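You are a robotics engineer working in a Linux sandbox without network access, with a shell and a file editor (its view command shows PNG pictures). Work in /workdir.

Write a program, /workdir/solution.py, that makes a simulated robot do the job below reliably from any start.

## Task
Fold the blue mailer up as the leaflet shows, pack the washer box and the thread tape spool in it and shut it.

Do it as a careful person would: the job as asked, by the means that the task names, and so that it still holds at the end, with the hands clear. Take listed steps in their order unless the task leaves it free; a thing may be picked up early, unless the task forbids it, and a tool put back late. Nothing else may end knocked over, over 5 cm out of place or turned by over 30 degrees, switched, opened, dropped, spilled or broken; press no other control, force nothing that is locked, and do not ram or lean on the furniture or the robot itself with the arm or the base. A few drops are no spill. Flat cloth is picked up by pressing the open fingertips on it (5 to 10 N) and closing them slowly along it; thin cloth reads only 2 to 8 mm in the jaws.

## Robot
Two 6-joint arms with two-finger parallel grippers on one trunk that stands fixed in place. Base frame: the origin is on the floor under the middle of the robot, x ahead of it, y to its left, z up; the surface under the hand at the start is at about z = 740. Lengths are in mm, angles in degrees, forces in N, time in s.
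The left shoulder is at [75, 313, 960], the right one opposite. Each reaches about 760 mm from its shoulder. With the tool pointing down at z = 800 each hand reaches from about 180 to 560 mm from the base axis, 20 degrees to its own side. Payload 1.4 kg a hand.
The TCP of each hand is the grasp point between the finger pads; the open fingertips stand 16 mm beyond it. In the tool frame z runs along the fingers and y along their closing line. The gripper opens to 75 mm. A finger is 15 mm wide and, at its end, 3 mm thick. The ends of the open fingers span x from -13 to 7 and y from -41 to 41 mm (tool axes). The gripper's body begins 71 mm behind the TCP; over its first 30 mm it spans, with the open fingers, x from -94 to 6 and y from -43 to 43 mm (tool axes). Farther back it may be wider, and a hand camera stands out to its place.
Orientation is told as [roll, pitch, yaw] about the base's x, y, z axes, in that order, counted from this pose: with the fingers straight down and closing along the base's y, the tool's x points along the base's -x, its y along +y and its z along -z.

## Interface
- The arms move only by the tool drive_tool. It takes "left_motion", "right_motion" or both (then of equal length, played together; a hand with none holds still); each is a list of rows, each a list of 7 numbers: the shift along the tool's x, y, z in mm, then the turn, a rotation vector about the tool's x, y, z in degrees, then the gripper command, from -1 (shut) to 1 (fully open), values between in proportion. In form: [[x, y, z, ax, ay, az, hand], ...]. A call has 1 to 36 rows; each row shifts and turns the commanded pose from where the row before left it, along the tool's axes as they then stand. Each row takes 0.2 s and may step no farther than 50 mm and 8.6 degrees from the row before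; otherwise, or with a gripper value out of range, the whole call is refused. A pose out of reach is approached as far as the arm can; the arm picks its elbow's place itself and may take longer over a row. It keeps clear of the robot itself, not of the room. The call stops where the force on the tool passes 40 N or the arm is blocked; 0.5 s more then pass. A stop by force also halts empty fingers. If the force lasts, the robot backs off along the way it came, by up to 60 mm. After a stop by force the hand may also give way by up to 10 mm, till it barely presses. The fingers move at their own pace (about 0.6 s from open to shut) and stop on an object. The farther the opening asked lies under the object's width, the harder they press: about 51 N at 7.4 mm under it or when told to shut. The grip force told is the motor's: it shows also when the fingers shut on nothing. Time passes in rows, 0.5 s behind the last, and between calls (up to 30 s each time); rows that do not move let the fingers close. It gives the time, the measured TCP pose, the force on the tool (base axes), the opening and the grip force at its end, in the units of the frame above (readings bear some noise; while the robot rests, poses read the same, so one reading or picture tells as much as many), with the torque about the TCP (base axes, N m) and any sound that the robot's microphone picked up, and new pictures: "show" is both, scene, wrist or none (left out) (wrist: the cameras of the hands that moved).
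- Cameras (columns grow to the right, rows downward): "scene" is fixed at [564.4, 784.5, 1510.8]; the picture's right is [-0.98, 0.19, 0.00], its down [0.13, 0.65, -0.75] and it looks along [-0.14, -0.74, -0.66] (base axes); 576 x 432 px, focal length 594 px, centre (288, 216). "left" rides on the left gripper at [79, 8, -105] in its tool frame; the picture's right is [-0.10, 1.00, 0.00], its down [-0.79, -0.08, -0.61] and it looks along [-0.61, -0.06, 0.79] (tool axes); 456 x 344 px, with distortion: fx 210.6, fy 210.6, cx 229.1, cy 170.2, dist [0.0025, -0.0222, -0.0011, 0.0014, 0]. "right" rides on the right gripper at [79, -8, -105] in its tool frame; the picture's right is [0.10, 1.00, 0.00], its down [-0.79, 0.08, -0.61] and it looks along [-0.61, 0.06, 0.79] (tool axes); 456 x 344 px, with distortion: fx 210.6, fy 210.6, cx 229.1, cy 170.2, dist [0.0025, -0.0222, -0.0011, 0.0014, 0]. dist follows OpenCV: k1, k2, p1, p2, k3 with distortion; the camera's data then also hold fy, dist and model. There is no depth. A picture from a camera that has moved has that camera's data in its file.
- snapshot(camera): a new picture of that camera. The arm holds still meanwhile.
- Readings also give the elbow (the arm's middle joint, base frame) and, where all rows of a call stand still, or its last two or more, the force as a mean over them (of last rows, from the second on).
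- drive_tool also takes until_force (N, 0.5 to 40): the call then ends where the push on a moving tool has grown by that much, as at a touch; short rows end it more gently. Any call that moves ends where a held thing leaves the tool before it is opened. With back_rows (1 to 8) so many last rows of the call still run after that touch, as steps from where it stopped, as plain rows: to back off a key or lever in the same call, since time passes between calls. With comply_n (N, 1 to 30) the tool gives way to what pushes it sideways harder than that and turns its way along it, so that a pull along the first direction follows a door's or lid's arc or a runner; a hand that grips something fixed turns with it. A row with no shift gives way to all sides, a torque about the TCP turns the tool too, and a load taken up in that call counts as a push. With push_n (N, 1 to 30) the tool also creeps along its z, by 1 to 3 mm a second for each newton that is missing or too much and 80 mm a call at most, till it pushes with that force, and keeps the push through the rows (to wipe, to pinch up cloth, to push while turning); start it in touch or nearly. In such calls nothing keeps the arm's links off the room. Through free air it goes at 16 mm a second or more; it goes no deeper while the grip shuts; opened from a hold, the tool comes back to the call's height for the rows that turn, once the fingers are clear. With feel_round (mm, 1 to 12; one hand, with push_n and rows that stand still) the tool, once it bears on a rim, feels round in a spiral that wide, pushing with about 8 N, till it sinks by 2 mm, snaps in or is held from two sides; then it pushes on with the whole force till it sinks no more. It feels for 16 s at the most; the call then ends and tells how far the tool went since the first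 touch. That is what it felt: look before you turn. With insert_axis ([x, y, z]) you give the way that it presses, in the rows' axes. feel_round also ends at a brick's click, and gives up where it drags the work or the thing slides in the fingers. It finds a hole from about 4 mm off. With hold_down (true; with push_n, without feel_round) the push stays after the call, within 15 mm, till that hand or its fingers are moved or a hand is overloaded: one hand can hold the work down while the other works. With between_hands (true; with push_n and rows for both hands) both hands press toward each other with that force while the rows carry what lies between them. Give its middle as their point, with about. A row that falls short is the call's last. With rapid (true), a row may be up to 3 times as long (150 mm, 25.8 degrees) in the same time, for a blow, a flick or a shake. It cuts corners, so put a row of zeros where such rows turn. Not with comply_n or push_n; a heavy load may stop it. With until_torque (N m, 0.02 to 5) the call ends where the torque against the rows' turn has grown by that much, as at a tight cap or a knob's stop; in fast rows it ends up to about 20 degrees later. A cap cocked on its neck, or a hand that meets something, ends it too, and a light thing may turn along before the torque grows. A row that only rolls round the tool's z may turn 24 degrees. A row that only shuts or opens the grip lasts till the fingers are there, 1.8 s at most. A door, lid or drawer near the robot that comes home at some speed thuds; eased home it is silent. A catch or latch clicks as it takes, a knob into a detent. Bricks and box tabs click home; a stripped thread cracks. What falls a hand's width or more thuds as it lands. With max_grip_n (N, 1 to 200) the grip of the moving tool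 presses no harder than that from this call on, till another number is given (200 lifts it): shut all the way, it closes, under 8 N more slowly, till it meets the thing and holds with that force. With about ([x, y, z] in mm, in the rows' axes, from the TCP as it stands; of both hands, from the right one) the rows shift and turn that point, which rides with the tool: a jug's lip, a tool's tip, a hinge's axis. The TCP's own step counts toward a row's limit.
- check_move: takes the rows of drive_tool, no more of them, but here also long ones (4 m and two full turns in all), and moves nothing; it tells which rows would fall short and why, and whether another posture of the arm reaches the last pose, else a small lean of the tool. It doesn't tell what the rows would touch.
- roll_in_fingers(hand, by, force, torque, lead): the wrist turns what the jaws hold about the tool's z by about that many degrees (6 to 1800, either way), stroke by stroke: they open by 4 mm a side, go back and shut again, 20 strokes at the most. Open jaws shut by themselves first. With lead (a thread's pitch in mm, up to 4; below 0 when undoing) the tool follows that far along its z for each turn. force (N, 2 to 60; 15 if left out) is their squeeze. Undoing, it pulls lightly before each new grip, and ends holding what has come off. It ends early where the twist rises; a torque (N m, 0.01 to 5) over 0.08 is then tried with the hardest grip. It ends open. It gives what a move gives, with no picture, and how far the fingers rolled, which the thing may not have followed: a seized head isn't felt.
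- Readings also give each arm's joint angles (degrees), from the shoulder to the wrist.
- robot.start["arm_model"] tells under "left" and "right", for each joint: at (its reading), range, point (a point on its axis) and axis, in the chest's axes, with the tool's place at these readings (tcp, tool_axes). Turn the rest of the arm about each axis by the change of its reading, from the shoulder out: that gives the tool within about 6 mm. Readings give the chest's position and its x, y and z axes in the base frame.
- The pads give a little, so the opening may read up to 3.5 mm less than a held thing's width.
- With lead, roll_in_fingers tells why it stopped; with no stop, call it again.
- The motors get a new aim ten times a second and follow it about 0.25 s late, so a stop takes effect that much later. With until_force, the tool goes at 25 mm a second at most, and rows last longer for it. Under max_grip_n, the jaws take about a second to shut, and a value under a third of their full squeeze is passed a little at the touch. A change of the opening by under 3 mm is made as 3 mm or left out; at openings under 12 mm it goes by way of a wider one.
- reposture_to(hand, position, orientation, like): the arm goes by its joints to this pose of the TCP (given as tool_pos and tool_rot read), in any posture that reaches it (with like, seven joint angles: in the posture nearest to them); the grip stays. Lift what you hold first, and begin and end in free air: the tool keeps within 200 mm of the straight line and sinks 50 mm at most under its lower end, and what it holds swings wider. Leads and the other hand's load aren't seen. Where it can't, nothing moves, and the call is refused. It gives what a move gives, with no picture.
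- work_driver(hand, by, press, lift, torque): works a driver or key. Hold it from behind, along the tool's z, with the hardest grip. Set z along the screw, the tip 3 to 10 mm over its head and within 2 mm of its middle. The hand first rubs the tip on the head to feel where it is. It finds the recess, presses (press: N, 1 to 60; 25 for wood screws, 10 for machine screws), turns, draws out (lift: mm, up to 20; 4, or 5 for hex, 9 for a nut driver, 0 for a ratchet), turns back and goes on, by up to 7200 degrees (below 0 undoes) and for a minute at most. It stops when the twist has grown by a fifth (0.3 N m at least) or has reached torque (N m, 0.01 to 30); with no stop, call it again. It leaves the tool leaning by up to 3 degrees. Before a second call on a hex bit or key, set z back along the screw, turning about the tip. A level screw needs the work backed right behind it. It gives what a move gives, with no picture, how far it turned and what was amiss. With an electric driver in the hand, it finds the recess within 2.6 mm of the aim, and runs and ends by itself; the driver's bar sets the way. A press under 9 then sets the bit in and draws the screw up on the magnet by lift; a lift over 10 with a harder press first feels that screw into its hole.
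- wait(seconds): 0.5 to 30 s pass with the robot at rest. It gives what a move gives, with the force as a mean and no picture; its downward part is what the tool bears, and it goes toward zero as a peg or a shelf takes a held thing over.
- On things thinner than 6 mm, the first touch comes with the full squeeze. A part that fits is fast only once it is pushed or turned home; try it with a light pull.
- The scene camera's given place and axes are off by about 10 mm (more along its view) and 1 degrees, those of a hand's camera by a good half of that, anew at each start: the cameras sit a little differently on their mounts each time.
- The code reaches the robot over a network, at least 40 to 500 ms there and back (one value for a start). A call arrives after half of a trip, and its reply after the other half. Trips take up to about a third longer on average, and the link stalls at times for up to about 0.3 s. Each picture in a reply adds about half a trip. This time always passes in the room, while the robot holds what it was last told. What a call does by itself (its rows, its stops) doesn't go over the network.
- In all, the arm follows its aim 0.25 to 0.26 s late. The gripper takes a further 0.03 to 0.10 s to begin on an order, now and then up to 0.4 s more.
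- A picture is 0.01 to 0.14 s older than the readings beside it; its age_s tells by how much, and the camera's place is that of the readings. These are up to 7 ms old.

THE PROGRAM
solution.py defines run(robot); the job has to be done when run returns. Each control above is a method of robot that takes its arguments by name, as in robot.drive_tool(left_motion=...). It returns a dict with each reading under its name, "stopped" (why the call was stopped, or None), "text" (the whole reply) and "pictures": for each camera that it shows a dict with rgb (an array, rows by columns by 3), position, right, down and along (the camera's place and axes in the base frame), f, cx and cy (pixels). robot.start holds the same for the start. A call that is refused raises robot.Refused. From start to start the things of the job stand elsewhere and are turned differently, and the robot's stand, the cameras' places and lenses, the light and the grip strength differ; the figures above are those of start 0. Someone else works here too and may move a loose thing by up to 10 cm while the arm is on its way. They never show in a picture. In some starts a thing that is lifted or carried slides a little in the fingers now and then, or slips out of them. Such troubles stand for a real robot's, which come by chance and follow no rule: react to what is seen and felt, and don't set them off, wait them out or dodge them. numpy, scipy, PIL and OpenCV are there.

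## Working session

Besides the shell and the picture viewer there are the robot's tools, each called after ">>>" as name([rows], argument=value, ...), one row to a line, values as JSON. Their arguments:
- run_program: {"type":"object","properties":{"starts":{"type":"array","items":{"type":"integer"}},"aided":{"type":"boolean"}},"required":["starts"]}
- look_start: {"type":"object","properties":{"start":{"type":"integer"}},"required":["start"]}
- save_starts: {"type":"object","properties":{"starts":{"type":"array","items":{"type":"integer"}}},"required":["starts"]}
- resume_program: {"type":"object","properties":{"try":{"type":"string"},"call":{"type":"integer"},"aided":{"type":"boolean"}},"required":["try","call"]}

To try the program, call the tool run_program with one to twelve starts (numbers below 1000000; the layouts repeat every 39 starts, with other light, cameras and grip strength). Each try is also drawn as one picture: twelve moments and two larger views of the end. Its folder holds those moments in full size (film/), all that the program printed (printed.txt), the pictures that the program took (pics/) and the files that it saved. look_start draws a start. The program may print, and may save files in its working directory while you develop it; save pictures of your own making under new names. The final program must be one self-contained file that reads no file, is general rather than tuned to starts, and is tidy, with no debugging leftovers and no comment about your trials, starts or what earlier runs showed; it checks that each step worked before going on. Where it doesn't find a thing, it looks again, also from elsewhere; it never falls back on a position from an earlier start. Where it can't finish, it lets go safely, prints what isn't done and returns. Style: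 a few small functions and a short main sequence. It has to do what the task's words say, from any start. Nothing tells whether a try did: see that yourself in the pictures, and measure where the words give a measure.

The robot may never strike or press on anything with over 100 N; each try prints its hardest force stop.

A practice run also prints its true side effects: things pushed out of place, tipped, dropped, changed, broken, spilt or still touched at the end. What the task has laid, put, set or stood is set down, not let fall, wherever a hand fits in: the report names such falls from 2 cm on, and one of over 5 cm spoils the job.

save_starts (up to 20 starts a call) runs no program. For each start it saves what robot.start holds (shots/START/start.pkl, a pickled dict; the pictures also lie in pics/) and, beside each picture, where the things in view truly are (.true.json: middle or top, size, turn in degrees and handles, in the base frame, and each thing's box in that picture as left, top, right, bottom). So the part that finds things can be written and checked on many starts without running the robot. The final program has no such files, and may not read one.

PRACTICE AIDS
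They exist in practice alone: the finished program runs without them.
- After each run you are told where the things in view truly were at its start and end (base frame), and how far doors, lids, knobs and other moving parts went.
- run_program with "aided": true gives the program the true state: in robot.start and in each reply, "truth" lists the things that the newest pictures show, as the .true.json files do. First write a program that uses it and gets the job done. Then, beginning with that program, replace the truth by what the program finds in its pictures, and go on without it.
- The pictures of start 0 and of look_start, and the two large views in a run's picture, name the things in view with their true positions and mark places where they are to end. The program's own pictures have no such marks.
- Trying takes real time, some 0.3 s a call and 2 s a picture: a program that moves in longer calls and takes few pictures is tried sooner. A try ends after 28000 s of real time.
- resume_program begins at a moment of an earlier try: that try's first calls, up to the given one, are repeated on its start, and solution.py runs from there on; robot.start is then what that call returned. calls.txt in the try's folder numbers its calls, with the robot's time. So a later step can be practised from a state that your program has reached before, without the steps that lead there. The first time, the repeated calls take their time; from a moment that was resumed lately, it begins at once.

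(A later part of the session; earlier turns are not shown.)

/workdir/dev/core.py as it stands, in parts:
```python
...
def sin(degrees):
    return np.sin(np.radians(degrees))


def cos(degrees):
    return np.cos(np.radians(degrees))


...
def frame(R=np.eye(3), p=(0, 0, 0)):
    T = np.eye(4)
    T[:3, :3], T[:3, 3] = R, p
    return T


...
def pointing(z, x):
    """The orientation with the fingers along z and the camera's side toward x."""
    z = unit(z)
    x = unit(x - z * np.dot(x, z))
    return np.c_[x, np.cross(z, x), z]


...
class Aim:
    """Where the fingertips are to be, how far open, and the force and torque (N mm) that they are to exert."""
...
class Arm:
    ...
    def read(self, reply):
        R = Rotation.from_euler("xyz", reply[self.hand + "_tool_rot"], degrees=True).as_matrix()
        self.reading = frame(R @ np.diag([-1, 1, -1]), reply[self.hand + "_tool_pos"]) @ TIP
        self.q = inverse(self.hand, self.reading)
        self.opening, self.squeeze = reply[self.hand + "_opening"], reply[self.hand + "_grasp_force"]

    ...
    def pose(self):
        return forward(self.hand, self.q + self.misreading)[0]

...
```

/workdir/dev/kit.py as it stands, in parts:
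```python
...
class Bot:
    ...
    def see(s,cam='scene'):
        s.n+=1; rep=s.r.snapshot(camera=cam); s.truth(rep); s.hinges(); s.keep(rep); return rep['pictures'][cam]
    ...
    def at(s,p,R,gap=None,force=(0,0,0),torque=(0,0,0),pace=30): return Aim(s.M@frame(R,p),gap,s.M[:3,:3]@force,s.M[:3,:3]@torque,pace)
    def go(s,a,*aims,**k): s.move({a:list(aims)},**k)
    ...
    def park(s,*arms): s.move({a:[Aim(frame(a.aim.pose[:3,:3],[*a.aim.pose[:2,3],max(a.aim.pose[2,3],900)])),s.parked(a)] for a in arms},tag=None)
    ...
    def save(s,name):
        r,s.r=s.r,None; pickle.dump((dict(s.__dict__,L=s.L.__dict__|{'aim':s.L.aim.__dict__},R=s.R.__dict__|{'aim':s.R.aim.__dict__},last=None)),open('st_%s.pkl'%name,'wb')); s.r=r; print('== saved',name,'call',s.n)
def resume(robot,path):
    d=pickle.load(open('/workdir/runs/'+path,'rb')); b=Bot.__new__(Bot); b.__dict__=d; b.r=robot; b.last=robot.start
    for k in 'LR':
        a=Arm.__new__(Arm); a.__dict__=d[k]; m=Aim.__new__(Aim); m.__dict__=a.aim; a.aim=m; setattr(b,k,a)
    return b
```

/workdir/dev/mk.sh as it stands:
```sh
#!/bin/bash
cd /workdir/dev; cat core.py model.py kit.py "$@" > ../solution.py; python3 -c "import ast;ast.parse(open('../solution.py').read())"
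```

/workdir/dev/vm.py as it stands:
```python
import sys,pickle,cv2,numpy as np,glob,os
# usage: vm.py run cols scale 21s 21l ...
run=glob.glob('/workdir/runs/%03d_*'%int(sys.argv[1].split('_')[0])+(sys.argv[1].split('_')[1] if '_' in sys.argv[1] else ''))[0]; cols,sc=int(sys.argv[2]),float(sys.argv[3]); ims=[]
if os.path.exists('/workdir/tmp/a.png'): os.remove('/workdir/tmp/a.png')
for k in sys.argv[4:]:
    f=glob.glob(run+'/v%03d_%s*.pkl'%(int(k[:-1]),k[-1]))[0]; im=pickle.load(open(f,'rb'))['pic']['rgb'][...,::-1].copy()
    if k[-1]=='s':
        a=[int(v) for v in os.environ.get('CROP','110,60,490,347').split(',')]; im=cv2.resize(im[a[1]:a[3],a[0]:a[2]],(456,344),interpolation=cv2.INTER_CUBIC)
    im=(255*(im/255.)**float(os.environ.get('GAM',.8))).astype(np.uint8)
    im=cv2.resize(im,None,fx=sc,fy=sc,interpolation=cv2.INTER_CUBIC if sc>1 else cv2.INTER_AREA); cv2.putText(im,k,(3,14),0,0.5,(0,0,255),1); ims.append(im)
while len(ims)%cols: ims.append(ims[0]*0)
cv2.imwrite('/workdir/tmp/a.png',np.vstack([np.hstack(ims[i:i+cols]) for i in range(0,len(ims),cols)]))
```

>>> resume_program(try="013_start0", call=20, aided=true)

```text
start 0: the program ran to its end; ended at 97 s after 15 calls; force stops 0; side effects: returns front is still touched; returns back is still touched; picture: runs/019_start0/film.png
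truly, at the start (base frame, mm): blue mailer middle [364.0, 16.0, 741.0], turned -137.0 degrees; washer box middle [567.0, 229.0, 749.0], turned -178.0 degrees; blue mailer inside top [366.0, 13.0, 743.0], turned -137.0 degrees; thread tape spool middle [633.0, 96.0, 748.0], turned 35.0 degrees; blue mailer right outer wall middle [278.0, -65.0, 741.0], turned to -0.0 degrees (shut 90.0, open 0.0); blue mailer right wall top middle [254.0, -87.0, 741.0], turned to 0.0 degrees (shut 90.0, open 0.0); blue mailer right front ear middle [229.0, 1.0, 741.0], turned to -0.0 degrees (shut 90.0, open 0.0); blue mailer right inner wall middle [231.0, -109.0, 741.0], turned to 0.0 degrees (shut 90.0, open 0.0); blue mailer right back ear middle [340.0, -118.0, 741.0], turned to 0.0 degrees (shut 90.0, open 0.0); blue mailer front wall middle [307.0, 76.0, 741.0], turned to -0.0 degrees (shut 90.0, open 0.0); blue mailer back wall middle [421.0, -45.0, 741.0], turned to -0.0 degrees (shut 90.0, open 0.0); blue mailer right lid wing middle [405.0, -172.0, 741.0], turned to 0.0 degrees (shut 90.0, open 0.0); blue mailer lid middle [476.0, -104.0, 741.0], turned to -0.0 degrees (shut 90.0, open 0.0); blue mailer left front ear middle [387.0, 149.0, 741.0], turned to -0.0 degrees (shut 90.0, open 0.0); blue mailer left outer wall middle [449.0, 96.0, 741.0], turned to -0.0 degrees (shut 90.0, open 0.0); blue mailer left back ear middle [499.0, 30.0, 741.0], turned to 0.0 degrees (shut 90.0, open 0.0)
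truly, at the end (base frame, mm): blue mailer middle [406.0, -29.0, 795.0], turned -137.0 degrees; washer box middle [567.0, 229.0, 749.0], turned -178.0 degrees; blue mailer inside top [407.0, -30.0, 791.0], turned -137.0 degrees; thread tape spool middle [633.0, 96.0, 748.0], turned 35.0 degrees; blue mailer front wall middle [414.0, -38.0, 877.0], turned to 1.9 degrees (shut 90.0, open 0.0); blue mailer back wall middle [421.0, -45.0, 742.0], turned to 97.4 degrees (shut 90.0, open 0.0); blue mailer right back ear middle [340.0, -118.0, 742.0], turned to 0.2 degrees (shut 90.0, open 0.0); blue mailer right lid wing middle [404.0, -172.0, 742.0], turned to 0.4 degrees (shut 90.0, open 0.0); blue mailer lid middle [476.0, -105.0, 742.0], turned to 0.8 degrees (shut 90.0, open 0.0); blue mailer right outer wall middle [320.0, -109.0, 795.0], turned to 0.1 degrees (shut 90.0, open 0.0); blue mailer left front ear middle [494.0, 36.0, 876.0], turned to -0.0 degrees (shut 90.0, open 0.0); blue mailer right wall top middle [296.0, -131.0, 795.0], turned to -0.0 degrees (shut 90.0, open 0.0); blue mailer right front ear middle [334.0, -111.0, 876.0], turned to -0.0 degrees (shut 90.0, open 0.0); blue mailer right inner wall middle [273.0, -152.0, 795.0], turned to -0.0 degrees (shut 90.0, open 0.0); blue mailer tuck flap middle [529.0, -162.0, 743.0], turned to -0.0 degrees (shut 90.0, open 0.0); blue mailer left outer wall middle [492.0, 51.0, 795.0], turned to -0.0 degrees (shut 90.0, open 0.0)
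truly, parts that move: blue mailer right outer wall turns from 90 (shut) to 0 (open) degrees: -0 at the start, -0 to 0.1 on the way, 0.1 at the end; blue mailer right wall top turns from 90 (shut) to 0 (open) degrees: 0 at the start, 0 to 0 on the way, -0 at the end; blue mailer right front ear turns from 90 (shut) to 0 (open) degrees: -0 at the start, -0 to -0 on the way, -0 at the end; blue mailer right inner wall turns from 90 (shut) to 0 (open) degrees: 0 at the start, 0 to 0 on the way, -0 at the end; blue mailer right back ear turns from 90 (shut) to 0 (open) degrees: 0 at the start, 0 to 0.2 on the way, 0.2 at the end; blue mailer front wall turns from 90 (shut) to 0 (open) degrees: -0 at the start, -0 to 4.9 on the way, 1.9 at the end; blue mailer back wall turns from 90 (shut) to 0 (open) degrees: -0 at the start, -0 to 97.4 on the way, 97.4 at the end; blue mailer right lid wing turns from 90 (shut) to 0 (open) degrees: 0 at the start, 0 to 0.4 on the way, 0.4 at the end
#21 hold r p [48.9 95.1  2.2] e [ 3.9  0.1 -1.8] r [ 1. -1.  0.] F [-0.3  0.1 -7.8] o 0.0 g 39.2
#22 under l p [-36.1 -67.2  -3.1] e [-1.1 -0.3  1.8] r [0. 0. 0.] F [ 0.1 -0.3  0.2] o 75.0 g 0.1
        [364.0, 16.0, 742.0] -137.0 0
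#23 al30 l p [-36.1 -51.   80. ] e [-1.1 -5.7 -4.1] r [-1.  0.  1.] F [-0.1  2.3 -0.6] o 75.0 g 0.0
       back=17 front=5 lid=5 [366.0, 12.0, 767.0] -137.0 22
#24 al60 l p [-37.5   9.5 138.7] e [-2.5 -5.2 -2.8] r [-1.  0.  1.] F [0.4 0.9 1.1] o 75.0 g 0.1
       back=49 front=5 lid=5 [379.0, -1.0, 790.0] -137.0 54
#25 al90 l p [-38.3  82.8 154.1] e [-3.3 -4.8 -1.1] r [-1.  0.  0.] F [0.5 1.3 0.1] o 75.0 g 0.0
       back=83 front=4 lid=4 [399.0, -21.0, 799.0] -137.0 86
#26  l p [-33.6  -9.3 124.4] e [ 1.4 -2.4 -1.5] r [-1.  0.  0.] F [-0.3  1.1 -1.4] o 75.0 g 0.2
       back=49 [377.0, 2.0, 783.0] -137.0 49
  !! None [('left hand out of reach, approached as far as the arm can', 'row 10 (row 10: the arm would meet the other arm; short by 4.0 mm and 0.0 degrees)')]
#28 al105 l p [-36.2 104.1 151.8] e [0. 0. 0.] r [0. 0. 0.] F [-0.   0.4 -0.5] o 75.0 g 0.1
       back=95 [405.0, -28.0, 796.0] -137.0 96
#29  l p [-32.9  21.3 131.4] e [ 2.1  7.3 -2.9] r [ 1.  0. -0.] F [ 0.  -0.3 -1.1] o 75.0 g 0.0
       back=60 [383.0, -4.0, 789.0] -137.0 60
  !! None [('left hand out of reach, approached as far as the arm can', 'row 8 (row 8: the arm would meet the other arm; short by 11.0 mm and 0.0 degrees)')]
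#31 al120 l p [-34.1 106.9 153.5] e [0. 0. 0.] r [0. 0. 0.] F [-0.   0.5 -0.5] o 75.0 g 0.0
       back=96 [406.0, -29.0, 795.0] -137.0 97
  !! None [('left hand out of reach, approached as far as the arm can', 'row 1 (row 1: the arm would meet the other arm; short by 8.0 mm and 1.0 degrees)')]
#32  l p [-34.  106.9 153.8] e [0. 0. 0.] r [0. 0. 0.] F [ 0.  -0.5  0.5] o 75.0 g 0.0
       back=97 [406.0, -29.0, 795.0] -137.0 97
== saved up call 33
       back=97 [406.0, -29.0, 795.0] -137.0 98
```

```bash
cd /workdir/dev; python3 vm.py 19 3 1 22s 23s 24s 25s 26s 28s 22l 24l 28l && echo ok
```

```text
Traceback (most recent call last):
  File "/workdir/dev/vm.py", line 6, in <module>
    f=glob.glob(run+'/v%03d_%s*.pkl'%(int(k[:-1]),k[-1]))[0]; im=pickle.load(open(f,'rb'))['pic']['rgb'][...,::-1].copy()
      ~~~~~~~~~~~~~~~~~~~~~~~~~~~~~~~~~~~~~~~~~~~~~~~~~~~^^^
IndexError: list index out of range
```

```bash
cd /workdir/dev; ls ../runs/019_start0/*.pkl; python3 vm.py 19 3 1 22s 23s 24s 25s 27s 28s 22l 24l 28l && echo ok
```

```text
../runs/019_start0/st_up.pkl
../runs/019_start0/v022_left.pkl
../runs/019_start0/v022_scene.pkl
../runs/019_start0/v023_left.pkl
../runs/019_start0/v023_scene.pkl
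../runs/019_start0/v024_left.pkl
../runs/019_start0/v024_scene.pkl
../runs/019_start0/v025_left.pkl
../runs/019_start0/v025_scene.pkl
../runs/019_start0/v027_scene.pkl
../runs/019_start0/v028_left.pkl
../runs/019_start0/v028_scene.pkl
../runs/019_start0/v030_scene.pkl
../runs/019_start0/v031_left.pkl
../runs/019_start0/v031_scene.pkl
../runs/019_start0/v033_scene.pkl
../runs/019_start0/v035_scene.pkl
ok
```

View /workdir/tmp/a.png

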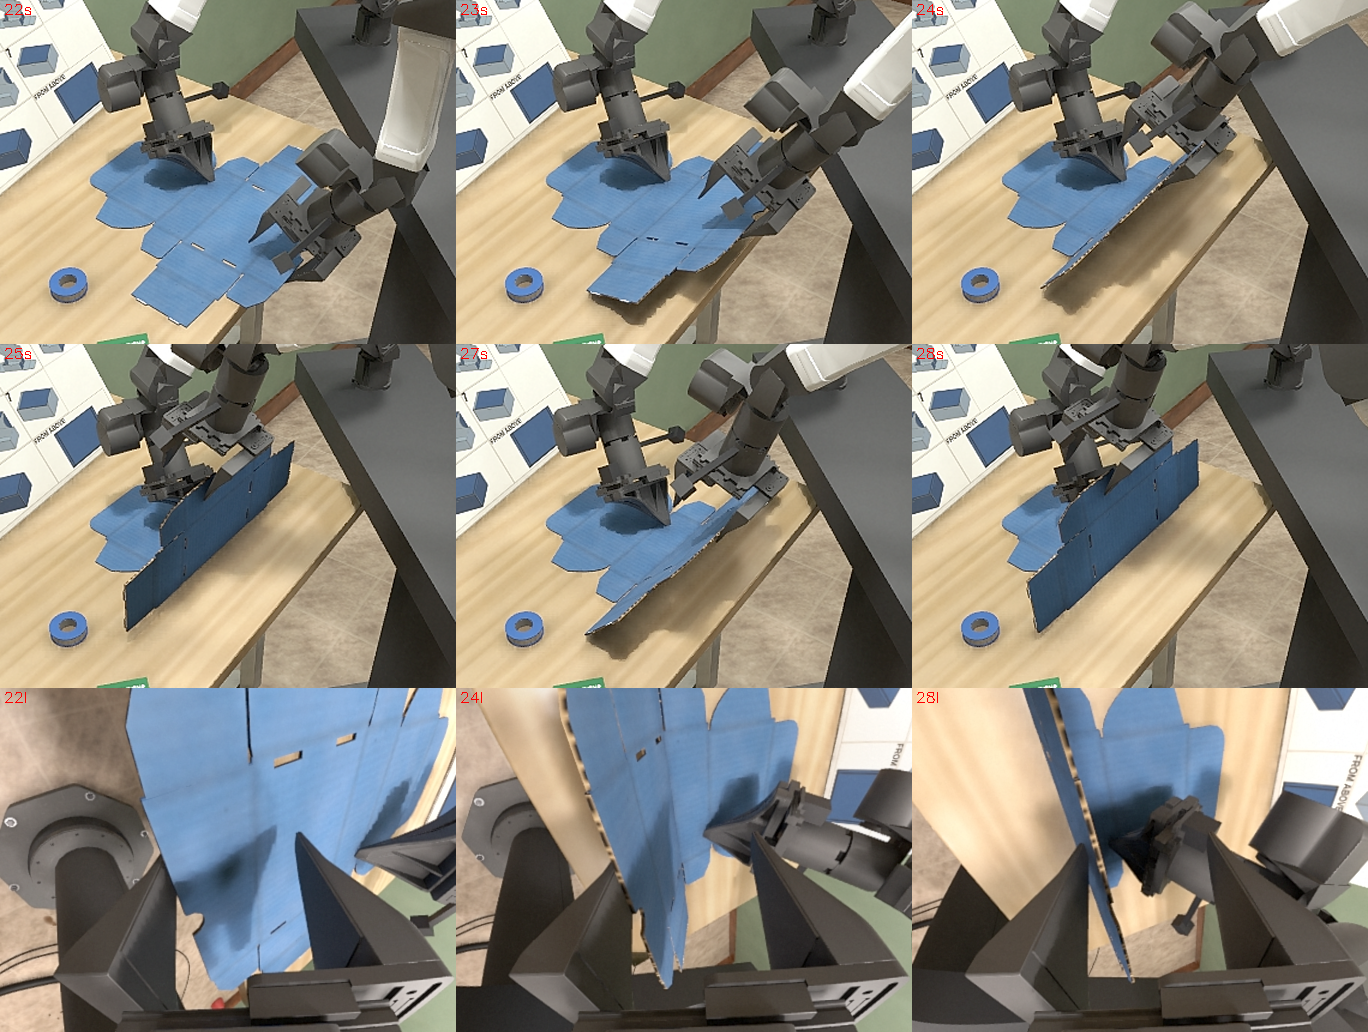

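```bash
cd /workdir/dev
cat > ops.py <<'E'
def shifted(a,d,gap=None,pace=25): return Aim(frame(p=d)@a.pose,a.gap if gap is None else gap,pace=pace)
def off(b,a,d,gap=None,pace=25): return shifted(a,b.M[:3,:3]@d,gap,pace)
def hold(b,a,p,R,N=9,tag='hold',up=(0,0,80)):
    b.go(a,b.at(np.r_[p,0]+up,R,0,pace=35),b.at([*p,8],R,pace=20),b.at([*p,5],R,force=[0,0,-N]),tag=tag)
ray=lambda a:np.array([0,-cos(a),sin(a)])
def hook(b,x,al,phi=55,d=25,F=0,gap=55,pace=14,cam=-1,off=0,y0=53.9,h=165.8):
    n=np.array([0,sin(al),cos(al)])
    edge=np.array([x,y0,1.5])+h*ray(al)-(1.5+off)*n
    tip=edge-d*ray(max(al,phi))
    return b.at(tip+np.array([0,sin(phi),cos(phi)])*gap/2,pointing(-ray(phi),[cam,0,0]),gap,F*n,pace=pace)
def grip(b,x,al,phi,gap=0,h=20,press=0,pace=14,cam=-1,M=0):
    return b.at(np.array([x,53.9,1.5])+107.8*ray(al)+h*ray(phi),pointing(-ray(phi),[cam,0,0]),gap,[0,0,-press],[-M,0,0],pace=pace)
E
cat > e10.py <<'E'
def run(robot):
    b=resume(robot,'013_start0/st_cal.pkl'); L,R=b.L,b.R
    H=pointing([-.35,-.75,-.56],[1,0,0]); hold(b,R,[58,84],H,N=9)
    x=-45
    a=hook(b,x,0)
    b.go(L,shifted(hook(b,x,0,phi=80),[0,0,150],pace=40),off(b,a,[0,-28,45]),off(b,a,[0,-28,-6],pace=15),off(b,a,[0,0,-6],pace=10),tag='under')
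    b.go(L,*[hook(b,x,al,F=1.1) for al in range(10,101,10)],show='scene',tag='al100')
    b.go(L,*[hook(b,x,al,F=1.1) for al in (110,118,126)],show='both',tag='al126')
    b.go(L,hook(b,x,110),hook(b,x,95),hook(b,x,84,off=3)); b.see(); b.save('up')
    b.go(R,off(b,R.aim,[0,0,6],pace=8),off(b,R.aim,[60,40,60]),tag=None); b.park(R)
    a=grip(b,x,90,90,55); a.pose[:3,:3]=grip(b,x,90,80).pose[:3,:3]
    b.go(L,a,shifted(a,[0,0,0],gap=25),shifted(a,[0,0,0],gap=0),shifted(a,[0,0,0],gap=0),show='both',tag='pinch')
    b.go(L,grip(b,x,70,70),grip(b,x,55,57,press=1),*[grip(b,x,al,58,press=1.5) for al in (45,30,15)],show='scene',tag='low')
    b.go(L,grip(b,x,0,62,press=3,M=100),grip(b,x,0,95,press=3,M=130),show='both',tag='up'); b.save('front')
    b.go(L,grip(b,x,0,62,press=1),grip(b,x,0,62,gap=40),tag=None); b.see(); b.go(L,shifted(L.aim,b.M[:3,:3]@ray(62)*70)); b.see(); b.save('free')
E
./mk.sh ops.py e10.py
```

```text
(no output)
```

>>> resume_program(try="013_start0", call=20, aided=true)

```text
start 0: the program ran to its end; ended at 77 s after 15 calls; force stops 0; side effects: none; picture: runs/020_start0/film.png
truly, at the start (base frame, mm): blue mailer middle [364.0, 16.0, 741.0], turned -137.0 degrees; washer box middle [567.0, 229.0, 749.0], turned -178.0 degrees; blue mailer inside top [366.0, 13.0, 743.0], turned -137.0 degrees; thread tape spool middle [633.0, 96.0, 748.0], turned 35.0 degrees; blue mailer right outer wall middle [278.0, -65.0, 741.0], turned to -0.0 degrees (shut 90.0, open 0.0); blue mailer right wall top middle [254.0, -87.0, 741.0], turned to 0.0 degrees (shut 90.0, open 0.0); blue mailer right front ear middle [229.0, 1.0, 741.0], turned to -0.0 degrees (shut 90.0, open 0.0); blue mailer right inner wall middle [231.0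, -109.0, 741.0], turned to 0.0 degrees (shut 90.0, open 0.0); blue mailer right back ear middle [340.0, -118.0, 741.0], turned to 0.0 degrees (shut 90.0, open 0.0); blue mailer front wall middle [307.0, 76.0, 741.0], turned to -0.0 degrees (shut 90.0, open 0.0); blue mailer back wall middle [421.0, -45.0, 741.0], turned to -0.0 degrees (shut 90.0, open 0.0); blue mailer right lid wing middle [405.0, -172.0, 741.0], turned to 0.0 degrees (shut 90.0, open 0.0); blue mailer lid middle [476.0, -104.0, 741.0], turned to -0.0 degrees (shut 90.0, open 0.0); blue mailer left front ear middle [387.0, 149.0, 741.0], turned to -0.0 degrees (shut 90.0, open 0.0); blue mailer left outer wall middle [449.0, 96.0, 741.0], turned to -0.0 degrees (shut 90.0, open 0.0); blue mailer left back ear middle [499.0, 30.0, 741.0], turned to 0.0 degrees (shut 90.0, open 0.0)
truly, at the end (base frame, mm): blue mailer middle [377.0, 15.0, 741.0], turned -138.0 degrees; washer box middle [567.0, 229.0, 749.0], turned -178.0 degrees; blue mailer inside top [379.0, 12.0, 743.0], turned -138.0 degrees; thread tape spool middle [633.0, 96.0, 748.0], turned 35.0 degrees; blue mailer front wall middle [327.0, 70.0, 762.0], turned to 45.0 degrees (shut 90.0, open 0.0); blue mailer left front ear middle [409.0, 142.0, 761.0], turned to -0.0 degrees (shut 90.0, open 0.0); blue mailer right front ear middle [247.0, -2.0, 761.0], turned to -0.0 degrees (shut 90.0, open 0.0); blue mailer left outer wall middle [465.0, 93.0, 742.0], turned to 0.9 degrees (shut 90.0, open 0.0); blue mailer left wall top middle [489.0, 114.0, 742.0], turned to 0.0 degrees (shut 90.0, open 0.0); blue mailer back wall middle [425.0, -39.0, 764.0], turned to 51.1 degrees (shut 90.0, open 0.0); blue mailer left inner wall middle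 [512.0, 135.0, 743.0], turned to 0.0 degrees (shut 90.0, open 0.0); blue mailer right outer wall middle [289.0, -63.0, 742.0], turned to 0.4 degrees (shut 90.0, open 0.0); blue mailer left back ear middle [505.0, 34.0, 763.0], turned to 0.8 degrees (shut 90.0, open 0.0); blue mailer right wall top middle [264.0, -85.0, 742.0], turned to 0.0 degrees (shut 90.0, open 0.0); blue mailer lid middle [458.0, -77.0, 828.0], turned to 0.3 degrees (shut 90.0, open 0.0); blue mailer right back ear middle [343.0, -111.0, 763.0], turned to 0.2 degrees (shut 90.0, open 0.0)
truly, parts that move: blue mailer right outer wall turns from 90 (shut) to 0 (open) degrees: -0 at the start, -0.4 to 0.8 on the way, 0.4 at the end; blue mailer right wall top turns from 90 (shut) to 0 (open) degrees: 0 at the start, 0 to 0 on the way, 0 at the end; blue mailer right front ear turns from 90 (shut) to 0 (open) degrees: -0 at the start, -0 to -0 on the way, -0 at the end; blue mailer right inner wall turns from 90 (shut) to 0 (open) degrees: 0 at the start, 0 to 0 on the way, -0 at the end; blue mailer right back ear turns from 90 (shut) to 0 (open) degrees: 0 at the start, 0 to 0.2 on the way, 0.2 at the end; blue mailer front wall turns from 90 (shut) to 0 (open) degrees: -0 at the start, -0 to 92.7 on the way, 45 at the end; blue mailer back wall turns from 90 (shut) to 0 (open) degrees: -0 at the start, -0 to 121.4 on the way, 51.1 at the end; blue mailer right lid wing turns from 90 (shut) to 0 (open) degrees: 0 at the start, 0 to 0.3 on the way, 0.3 at the end
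#21 hold r p [60.  86.1  2.4] e [ 2.   2.1 -2.6] r [ 1. -1.  0.] F [-0.8 -0.3 -8.4] o 0.0 g 39.1
#22 under l p [-44.6 -74.2 -10.8] e [ 0.4  0.8 -0.1] r [ 0.  0. -0.] F [-0.3  1.  -1.5] o 54.0 g 0.1
#23 al100 l p [-47.6  98.2 157.8] e [-2.6 -1.2  1.6] r [0. 1. 0.] F [ 0.3  1.4 -0.9] o 54.0 g 0.7
       back=95 front=4 [409.0, -29.0, 795.0] -140.0 95
#24 al126 l p [-44.2 156.7 132.7] e [ 0.8 -1.3  0.7] r [-0.  0.  0.] F [-0.2  1.6 -1.6] o 54.0 g 0.4
       back=121 front=4 [425.0, -47.0, 788.0] -140.0 122
#25  l p [-43.2  54.2 154.3] e [ 1.8 -3.  -2.5] r [-1. -0.  0.] F [-0.4  1.6 -1.3] o 54.0 g 0.0
       back=77 [399.0, -16.0, 794.0] -140.0 77
== saved up call 26
#29 pinch l p [-44.5  54.3 132. ] e [0.5 0.4 2.7] r [ 0.  0. -0.] F [-0.2  0.2 -1. ] o 2.0 g 51.0
       back=72 front=6 [419.0, -33.0, 795.0] -138.0 74
#30 low l p [-44.  -52.2  54.1] e [1.  8.6 7.7] r [ 2.  1. -0.] F [-1.4  3.6 -7.8] o 2.2 g 51.4
       back=51 front=39 [377.0, 12.0, 757.0] -139.0 16
#31 up l p [-42.8 -44.1  25.3] e [2.2 8.  3.9] r [ 2.  0. -1.] F [-0.7 -1.  -5.6] o 2.2 g 50.3
       back=51 front=93 [377.0, 15.0, 742.0] -139.0 0
== saved front call 31
       back=51 front=45 [377.0, 15.0, 741.0] -138.0 0
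#34  l p [-43.7 -97.5  80.2] e [ 1.3 -1.4 -0.8] r [ 0. -0.  0.] F [-0.5  0.8 -1.8] o 40.2 g 0.1
       back=51 front=45 [377.0, 15.0, 741.0] -138.0 0
== saved free call 35
```

```bash
cd /workdir/dev; cat > e11.py <<'E'
def tipat(b,x,al,R,h=42,off=0,F=0,pace=14):
    n=np.array([0,sin(al),cos(al)])
    return b.at(np.array([x,-53.9,1.5])+h*ray(al)-(4.5+off)*n,R,0,F*n,pace=pace)
def run(robot):
    b=resume(robot,'020_start0/st_free.pkl'); L,R=b.L,b.R; b.M=b.Mt
    hold(b,R,[55,30],pointing([-.7,-.05,-.7],[1,0,0]),N=9,up=(60,0,80))
    P=pointing(-ray(54),[-1,0,0]); x=-50
    b.go(L,shifted(L.aim,b.M[:3,:3]@[0,-25,0],gap=0),b.at([x,-112,12],P),b.at([x,-95,10],P),tag=None)
    def fold(top,wait,start):
        b.go(L,*[tipat(b,x,al,P,F=1.5) for al in np.linspace(start,top,7)],tag='top'); b.see()
        if wait: b.r.wait(seconds=wait); b.n+=1; b.see()
        b.go(L,*[tipat(b,x,al,P,off=3) for al in np.linspace(top,60,5)],b.at([x,-100,22],P),tag=None); print('free'); b.see()
    fold(93,0,55); fold(93,30,55); fold(125,0,60); fold(125,30,60)
    b.r.wait(seconds=30); b.n+=1; b.see()
    fold(150,0,60); fold(175,0,60); fold(175,15,60)
    b.r.wait(seconds=30); b.n+=1; b.see(); b.save('end')
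E
./mk.sh ops.py e11.py
```

```text
(no output)
```

>>> resume_program(try="020_start0", call=35, aided=true)

```text
start 0: the program ran to its end; ended at 256 s after 40 calls; force stops 0; side effects: returns is still touched; picture: runs/021_start0/film.png
truly, at the start (base frame, mm): blue mailer middle [364.0, 16.0, 741.0], turned -137.0 degrees; washer box middle [567.0, 229.0, 749.0], turned -178.0 degrees; blue mailer inside top [366.0, 13.0, 743.0], turned -137.0 degrees; thread tape spool middle [633.0, 96.0, 748.0], turned 35.0 degrees; blue mailer right outer wall middle [278.0, -65.0, 741.0], turned to -0.0 degrees (shut 90.0, open 0.0); blue mailer right wall top middle [254.0, -87.0, 741.0], turned to 0.0 degrees (shut 90.0, open 0.0); blue mailer right front ear middle [229.0, 1.0, 741.0], turned to -0.0 degrees (shut 90.0, open 0.0); blue mailer right inner wall middle [231.0, -109.0, 741.0], turned to 0.0 degrees (shut 90.0, open 0.0); blue mailer right back ear middle [340.0, -118.0, 741.0], turned to 0.0 degrees (shut 90.0, open 0.0); blue mailer front wall middle [307.0, 76.0, 741.0], turned to -0.0 degrees (shut 90.0, open 0.0); blue mailer back wall middle [421.0, -45.0, 741.0], turned to -0.0 degrees (shut 90.0, open 0.0); blue mailer right lid wing middle [405.0, -172.0, 741.0], turned to 0.0 degrees (shut 90.0, open 0.0); blue mailer lid middle [476.0, -104.0, 741.0], turned to -0.0 degrees (shut 90.0, open 0.0); blue mailer left front ear middle [387.0, 149.0, 741.0], turned to -0.0 degrees (shut 90.0, open 0.0); blue mailer left outer wall middle [449.0, 96.0, 741.0], turned to -0.0 degrees (shut 90.0, open 0.0); blue mailer left back ear middle [499.0, 30.0, 741.0], turned to 0.0 degrees (shut 90.0, open 0.0)
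truly, at the end (base frame, mm): blue mailer middle [398.0, 9.0, 741.0], turned -150.0 degrees; washer box middle [567.0, 229.0, 749.0], turned -178.0 degrees; blue mailer inside top [400.0, 6.0, 743.0], turned -150.0 degrees; thread tape spool middle [633.0, 96.0, 748.0], turned 35.0 degrees; blue mailer right back ear middle [339.0, -107.0, 763.0], turned to 0.1 degrees (shut 90.0, open 0.0); blue mailer right outer wall middle [295.0, -49.0, 742.0], turned to 0.3 degrees (shut 90.0, open 0.0); blue mailer front wall middle [359.0, 77.0, 758.0], turned to 33.9 degrees (shut 90.0, open 0.0); blue mailer back wall middle [434.0, -54.0, 764.0], turned to 49.7 degrees (shut 90.0, open 0.0); blue mailer right wall top middle [267.0, -65.0, 742.0], turned to -0.0 degrees (shut 90.0, open 0.0); blue mailer right front ear middle [265.0, 23.0, 757.0], turned to -0.0 degrees (shut 90.0, open 0.0); blue mailer right inner wall middle [240.0, -80.0, 742.0], turned to -0.0 degrees (shut 90.0, open 0.0); blue mailer right lid wing middle [374.0, -148.0, 826.0], turned to 0.2 degrees (shut 90.0, open 0.0); blue mailer left front ear middle [454.0, 130.0, 757.0], turned to -0.0 degrees (shut 90.0, open 0.0); blue mailer lid middle [460.0, -99.0, 826.0], turned to 0.1 degrees (shut 90.0, open 0.0); blue mailer left outer wall middle [500.0, 68.0, 742.0], turned to -0.0 degrees (shut 90.0, open 0.0); blue mailer left back ear middle [527.0, 1.0, 763.0], turned to 0.6 degrees (shut 90.0, open 0.0)
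truly, parts that move: blue mailer right outer wall turns from 90 (shut) to 0 (open) degrees: -0 at the start, -0.4 to 0.8 on the way, 0.3 at the end; blue mailer right wall top turns from 90 (shut) to 0 (open) degrees: 0 at the start, 0 to 0 on the way, -0 at the end; blue mailer right front ear turns from 90 (shut) to 0 (open) degrees: -0 at the start, -0 to -0 on the way, -0 at the end; blue mailer right inner wall turns from 90 (shut) to 0 (open) degrees: 0 at the start, 0 to 0 on the way, -0 at the end; blue mailer right back ear turns from 90 (shut) to 0 (open) degrees: 0 at the start, 0 to 0.2 on the way, 0.1 at the end; blue mailer front wall turns from 90 (shut) to 0 (open) degrees: -0 at the start, -0 to 92.7 on the way, 33.9 at the end; blue mailer back wall turns from 90 (shut) to 0 (open) degrees: -0 at the start, -0 to 121.4 on the way, 49.7 at the end; blue mailer right lid wing turns from 90 (shut) to 0 (open) degrees: 0 at the start, 0 to 0.3 on the way, 0.2 at the end
#36 hold r p [60.2 30.   4.5] e [ 5.2  0.  -0.5] r [-0. -1. -0.] F [ -4.1  -0.3 -13.2] o 0.0 g 36.8
#38 top l p [-52.4 -60.8  42.3] e [-2.4 -4.6 -1.4] r [-1.  0.  1.] F [ 0.   3.4 -1.6] o 0.0 g 39.5
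       back=50 front=68 [385.0, 13.0, 741.0] -143.0 0
free
       back=50 front=45 [385.0, 13.0, 741.0] -143.0 0
#42 top l p [-51.1 -58.   43.6] e [-1.1 -1.8 -0.1] r [-0.  0.  1.] F [-0.5  4.5 -3.4] o 0.0 g 39.1
       back=50 front=68 [388.0, 12.0, 741.0] -145.0 0
       back=50 front=68 [390.0, 12.0, 742.0] -146.0 0
free
       back=50 front=45 [390.0, 12.0, 741.0] -146.0 0
#48 top l p [-52.1 -40.1  34.7] e [-2.1 -6.6 -3.8] r [-1.  0.  1.] F [ 0.   3.4 -3. ] o 0.0 g 39.3
       back=50 front=74 [396.0, 8.0, 742.0] -150.0 0
free
       back=50 front=45 [396.0, 8.0, 741.0] -150.0 0
#52 top l p [-48.7 -27.6  41.8] e [1.3 5.9 3.3] r [ 1. -0. -0.] F [ 0.  -0.2  0. ] o 0.0 g 38.6
       back=50 front=45 [397.0, 8.0, 741.0] -150.0 0
       back=50 front=45 [397.0, 8.0, 741.0] -150.0 0
free
       back=50 front=34 [397.0, 9.0, 741.0] -150.0 0
       back=50 front=34 [397.0, 9.0, 741.0] -150.0 0
#60 top l p [-47.6 -20.   25.7] e [ 2.4 -0.2 -0.7] r [-0. -0. -0.] F [-0.7  2.  -2.4] o 0.0 g 39.3
       back=50 front=34 [397.0, 9.0, 741.0] -150.0 0
free
       back=50 front=34 [397.0, 9.0, 741.0] -150.0 0
#64 top l p [-46.7 -18.6   4.7] e [ 3.3 -6.2 -5. ] r [-2. -1.  0.] F [-0.9  2.7 -3.6] o 0.0 g 39.7
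       back=50 front=34 [397.0, 9.0, 741.0] -150.0 0
free
       back=50 front=34 [397.0, 9.0, 741.0] -150.0 0
#68 top l p [-46.1 -19.6   3.3] e [ 3.9 -7.2 -6.3] r [-2. -1.  0.] F [-1.   2.8 -3.4] o 0.0 g 39.2
       back=50 front=34 [397.0, 9.0, 741.0] -150.0 0
       back=50 front=34 [397.0, 9.0, 741.0] -150.0 0
free
       back=50 front=34 [397.0, 9.0, 741.0] -150.0 0
       back=50 front=34 [398.0, 9.0, 741.0] -150.0 0
== saved end call 75
```

```bash
cd /workdir/dev; python3 vm.py 21 3 1 39s 43s 49s && echo ok
```

```text
ok
```

View /workdir/runs/020_start0/film.png

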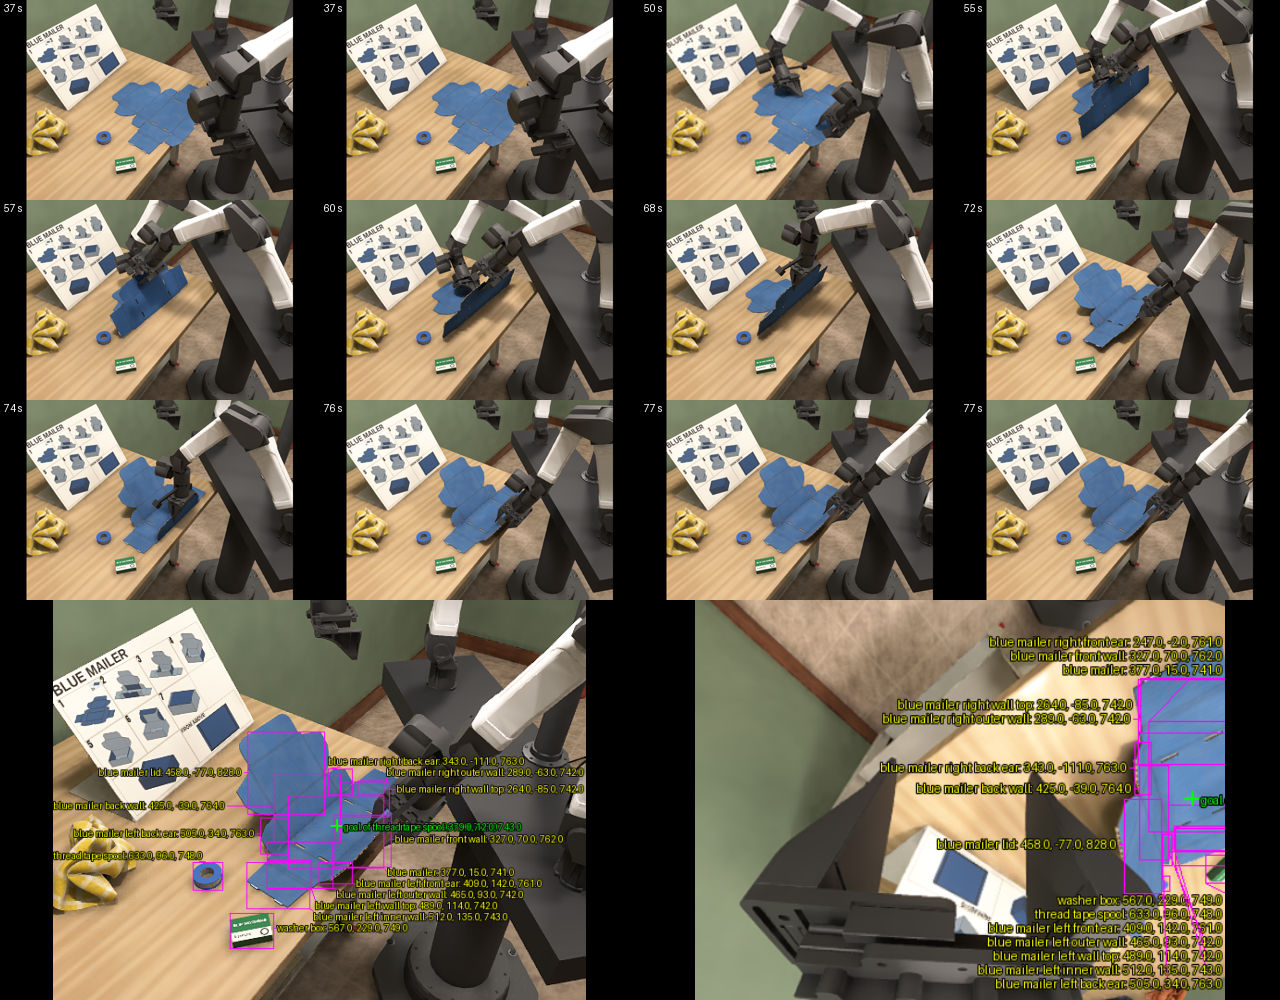

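```bash
cd /workdir/dev; cat > e11.py <<'E'
def tipat(b,x,al,R,h=42,off=0,F=0,pace=14):
    n=np.array([0,sin(al),cos(al)])
    return b.at(np.array([x,-53.9,1.5])+h*ray(al)-(4.5+off)*n,R,0,F*n,pace=pace)
def run(robot):
    b=resume(robot,'020_start0/st_free.pkl'); L,R=b.L,b.R; b.M=b.Mt
    hold(b,R,[25,25],pointing([-.6,-.12,-.8],[1,0,0]),N=22,up=(60,0,80))
    P=pointing(-ray(54),[-1,0,0]); x=-30
    b.go(L,shifted(L.aim,b.M[:3,:3]@[0,-25,0],gap=0),b.at([x,-112,12],P),b.at([x,-95,10],P),tag=None)
    def fold(top,wait,start,h=42):
        b.see(); b.M=b.Mt
        b.go(L,*[tipat(b,x,al,P,F=3.5,h=h) for al in np.linspace(start,top,7)],tag='top'); b.see()
        if wait: b.r.wait(seconds=wait); b.n+=1; b.see()
        b.go(L,*[tipat(b,x,al,P,off=3,h=h) for al in np.linspace(top,60,5)],b.at([x,-105,18],P),tag=None); print('free')
    fold(93,0,55); fold(93,30,55); fold(125,0,55); fold(125,30,55); b.see()
    b.r.wait(seconds=30); b.n+=1
    fold(150,0,60); fold(175,0,60); fold(175,15,60); b.see()
    b.r.wait(seconds=30); b.n+=1; b.see(); b.save('end')
E
./mk.sh ops.py e11.py
```

```text
(no output)
```

>>> resume_program(try="020_start0", call=35, aided=true)

```text
start 0: the program ran to its end; ended at 259 s after 41 calls; force stops 0; side effects: returns is still touched; returns front is still touched; picture: runs/022_start0/film.png
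truly, at the start (base frame, mm): blue mailer middle [364.0, 16.0, 741.0], turned -137.0 degrees; washer box middle [567.0, 229.0, 749.0], turned -178.0 degrees; blue mailer inside top [366.0, 13.0, 743.0], turned -137.0 degrees; thread tape spool middle [633.0, 96.0, 748.0], turned 35.0 degrees; blue mailer right outer wall middle [278.0, -65.0, 741.0], turned to -0.0 degrees (shut 90.0, open 0.0); blue mailer right wall top middle [254.0, -87.0, 741.0], turned to 0.0 degrees (shut 90.0, open 0.0); blue mailer right front ear middle [229.0, 1.0, 741.0], turned to -0.0 degrees (shut 90.0, open 0.0); blue mailer right inner wall middle [231.0, -109.0, 741.0], turned to 0.0 degrees (shut 90.0, open 0.0); blue mailer right back ear middle [340.0, -118.0, 741.0], turned to 0.0 degrees (shut 90.0, open 0.0); blue mailer front wall middle [307.0, 76.0, 741.0], turned to -0.0 degrees (shut 90.0, open 0.0); blue mailer back wall middle [421.0, -45.0, 741.0], turned to -0.0 degrees (shut 90.0, open 0.0); blue mailer right lid wing middle [405.0, -172.0, 741.0], turned to 0.0 degrees (shut 90.0, open 0.0); blue mailer lid middle [476.0, -104.0, 741.0], turned to -0.0 degrees (shut 90.0, open 0.0); blue mailer left front ear middle [387.0, 149.0, 741.0], turned to -0.0 degrees (shut 90.0, open 0.0); blue mailer left outer wall middle [449.0, 96.0, 741.0], turned to -0.0 degrees (shut 90.0, open 0.0); blue mailer left back ear middle [499.0, 30.0, 741.0], turned to 0.0 degrees (shut 90.0, open 0.0)
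truly, at the end (base frame, mm): blue mailer middle [378.0, 16.0, 741.0], turned -139.0 degrees; washer box middle [567.0, 229.0, 749.0], turned -178.0 degrees; blue mailer inside top [381.0, 13.0, 743.0], turned -139.0 degrees; thread tape spool middle [633.0, 96.0, 748.0], turned 35.0 degrees; blue mailer front wall middle [326.0, 76.0, 754.0], turned to 26.5 degrees (shut 90.0, open 0.0); blue mailer back wall middle [426.0, -38.0, 764.0], turned to 50.9 degrees (shut 90.0, open 0.0); blue mailer right back ear middle [344.0, -109.0, 763.0], turned to 0.1 degrees (shut 90.0, open 0.0); blue mailer right outer wall middle [290.0, -61.0, 742.0], turned to 0.2 degrees (shut 90.0, open 0.0); blue mailer left front ear middle [408.0, 147.0, 753.0], turned to -2.5 degrees (shut 90.0, open 0.0); blue mailer right wall top middle [266.0, -83.0, 742.0], turned to -0.0 degrees (shut 90.0, open 0.0); blue mailer lid middle [460.0, -77.0, 827.0], turned to 0.2 degrees (shut 90.0, open 0.0); blue mailer right front ear middle [245.0, 4.0, 753.0], turned to -2.4 degrees (shut 90.0, open 0.0); blue mailer right lid wing middle [386.0, -142.0, 828.0], turned to 0.2 degrees (shut 90.0, open 0.0); blue mailer left outer wall middle [467.0, 94.0, 742.0], turned to 0.1 degrees (shut 90.0, open 0.0); blue mailer right inner wall middle [242.0, -104.0, 742.0], turned to -0.0 degrees (shut 90.0, open 0.0); blue mailer left back ear middle [507.0, 34.0, 763.0], turned to 0.6 degrees (shut 90.0, open 0.0)
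truly, parts that move: blue mailer right outer wall turns from 90 (shut) to 0 (open) degrees: -0 at the start, -0 to 0.4 on the way, 0.2 at the end; blue mailer right wall top turns from 90 (shut) to 0 (open) degrees: 0 at the start, 0 to 0 on the way, -0 at the end; blue mailer right front ear turns from 90 (shut) to 0 (open) degrees: -0 at the start, -31.4 to -0 on the way, -2.4 at the end; blue mailer right inner wall turns from 90 (shut) to 0 (open) degrees: 0 at the start, 0 to 0 on the way, -0 at the end; blue mailer right back ear turns from 90 (shut) to 0 (open) degrees: 0 at the start, 0 to 0.2 on the way, 0.1 at the end; blue mailer front wall turns from 90 (shut) to 0 (open) degrees: -0 at the start, -0 to 149 on the way, 26.5 at the end; blue mailer back wall turns from 90 (shut) to 0 (open) degrees: -0 at the start, -0 to 51.1 on the way, 50.9 at the end; blue mailer right lid wing turns from 90 (shut) to 0 (open) degrees: 0 at the start, 0 to 0.3 on the way, 0.2 at the end
#36 hold r p [39.7 24.4 -2.9] e [14.7 -0.6 -7.9] r [ 0. -3. -0.] F [ -0.6  -0.2 -21.4] o 0.0 g 36.8
       back=51 front=45 [377.0, 15.0, 741.0] -138.0 0
#39 top l p [-31.8 -53.4  48.4] e [-1.8  2.8  4.7] r [1. 0. 0.] F [-0.2  4.7 -2.2] o 0.0 g 39.5
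       back=51 front=90 [377.0, 15.0, 741.0] -138.0 0
free
       back=51 front=47 [377.0, 15.0, 741.0] -138.0 0
#43 top l p [-31.1 -51.7  48.5] e [-1.1  4.5  4.8] r [1. 0. 0.] F [-0.9  7.3 -5. ] o 0.0 g 39.4
       back=51 front=92 [377.0, 15.0, 741.0] -139.0 0
       back=51 front=93 [377.0, 15.0, 741.0] -139.0 0
free
       back=51 front=54 [377.0, 15.0, 741.0] -139.0 0
#49 top l p [-29.7 -29.7  41.5] e [0.3 3.8 3.1] r [1. 0. 0.] F [-0.5  4.3 -4.4] o 0.0 g 39.3
       back=51 front=121 [377.0, 15.0, 741.0] -139.0 0
free
       back=51 front=60 [377.0, 15.0, 741.0] -139.0 0
#53 top l p [-29.9 -25.7  45. ] e [0.1 7.8 6.5] r [ 2.  0. -0.] F [-0.3  3.4 -3.5] o 0.0 g 38.9
       back=51 front=123 [378.0, 15.0, 741.0] -139.0 0
       back=51 front=123 [378.0, 15.0, 741.0] -139.0 0
free
       back=51 front=73 [378.0, 15.0, 741.0] -139.0 0
       back=51 front=73 [378.0, 15.0, 741.0] -139.0 0
#61 top l p [-29.5 -10.8  38.7] e [ 0.5  9.  12.3] r [ 3.  0. -0.] F [-1.5  5.7 -8.7] o 0.0 g 39.3
       Lfrontear=-7 Rfrontear=-7 back=51 front=139 [378.0, 15.0, 741.0] -139.0 0
free
       back=51 front=77 [378.0, 15.0, 741.0] -139.0 0
#65 top l p [-30.4  -3.9  29.7] e [-0.4  8.6 20.1] r [3. 1. 0.] F [ -3.9  13.3 -18.7] o 0.0 g 39.3
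       Lfrontear=-31 Rfrontear=-31 back=51 front=149 [378.0, 15.0, 741.0] -139.0 0
free
       Lfrontear=-18 Rfrontear=-18 back=51 front=83 [378.0, 15.0, 741.0] -139.0 0
#69 top l p [-26.6  -9.   13.2] e [3.4 3.5 3.6] r [ 0. -1.  0.] F [-1.4  3.7 -7.3] o 0.0 g 39.1
       Lfrontear=-18 Rfrontear=-18 back=51 front=72 [378.0, 15.0, 741.0] -139.0 0
       Lfrontear=-18 Rfrontear=-18 back=51 front=71 [378.0, 16.0, 741.0] -139.0 0
free
       Lfrontear=-3 Rfrontear=-3 back=51 front=31 [378.0, 16.0, 741.0] -139.0 0
       back=51 front=26 [378.0, 16.0, 741.0] -139.0 0
== saved end call 76
```

```bash
cd /workdir/dev
python3 - <<'E'
s=open('e11.py').read()
s=s[:s.index("        if wait:")]+'''        for w in wait: b.r.wait(seconds=w); b.n+=1
        b.go(L,*[tipat(b,x,al,P,off=3,h=h) for al in np.linspace(top,75,5)],b.at([x,-85,40],P),tag=None); print('free',b.last['time_s'],wait)
    for w in ([],[5],[10],[30],[30,30],[30]*4): fold(130,w,55)
    b.see()
'''
open('e11.py','w').write(s.replace("b.at([x,-85,40],P)","b.at([x,-95,30],P)").replace('N=22','N=16'))
E
./mk.sh ops.py e11.py
```

```text
(no output)
```

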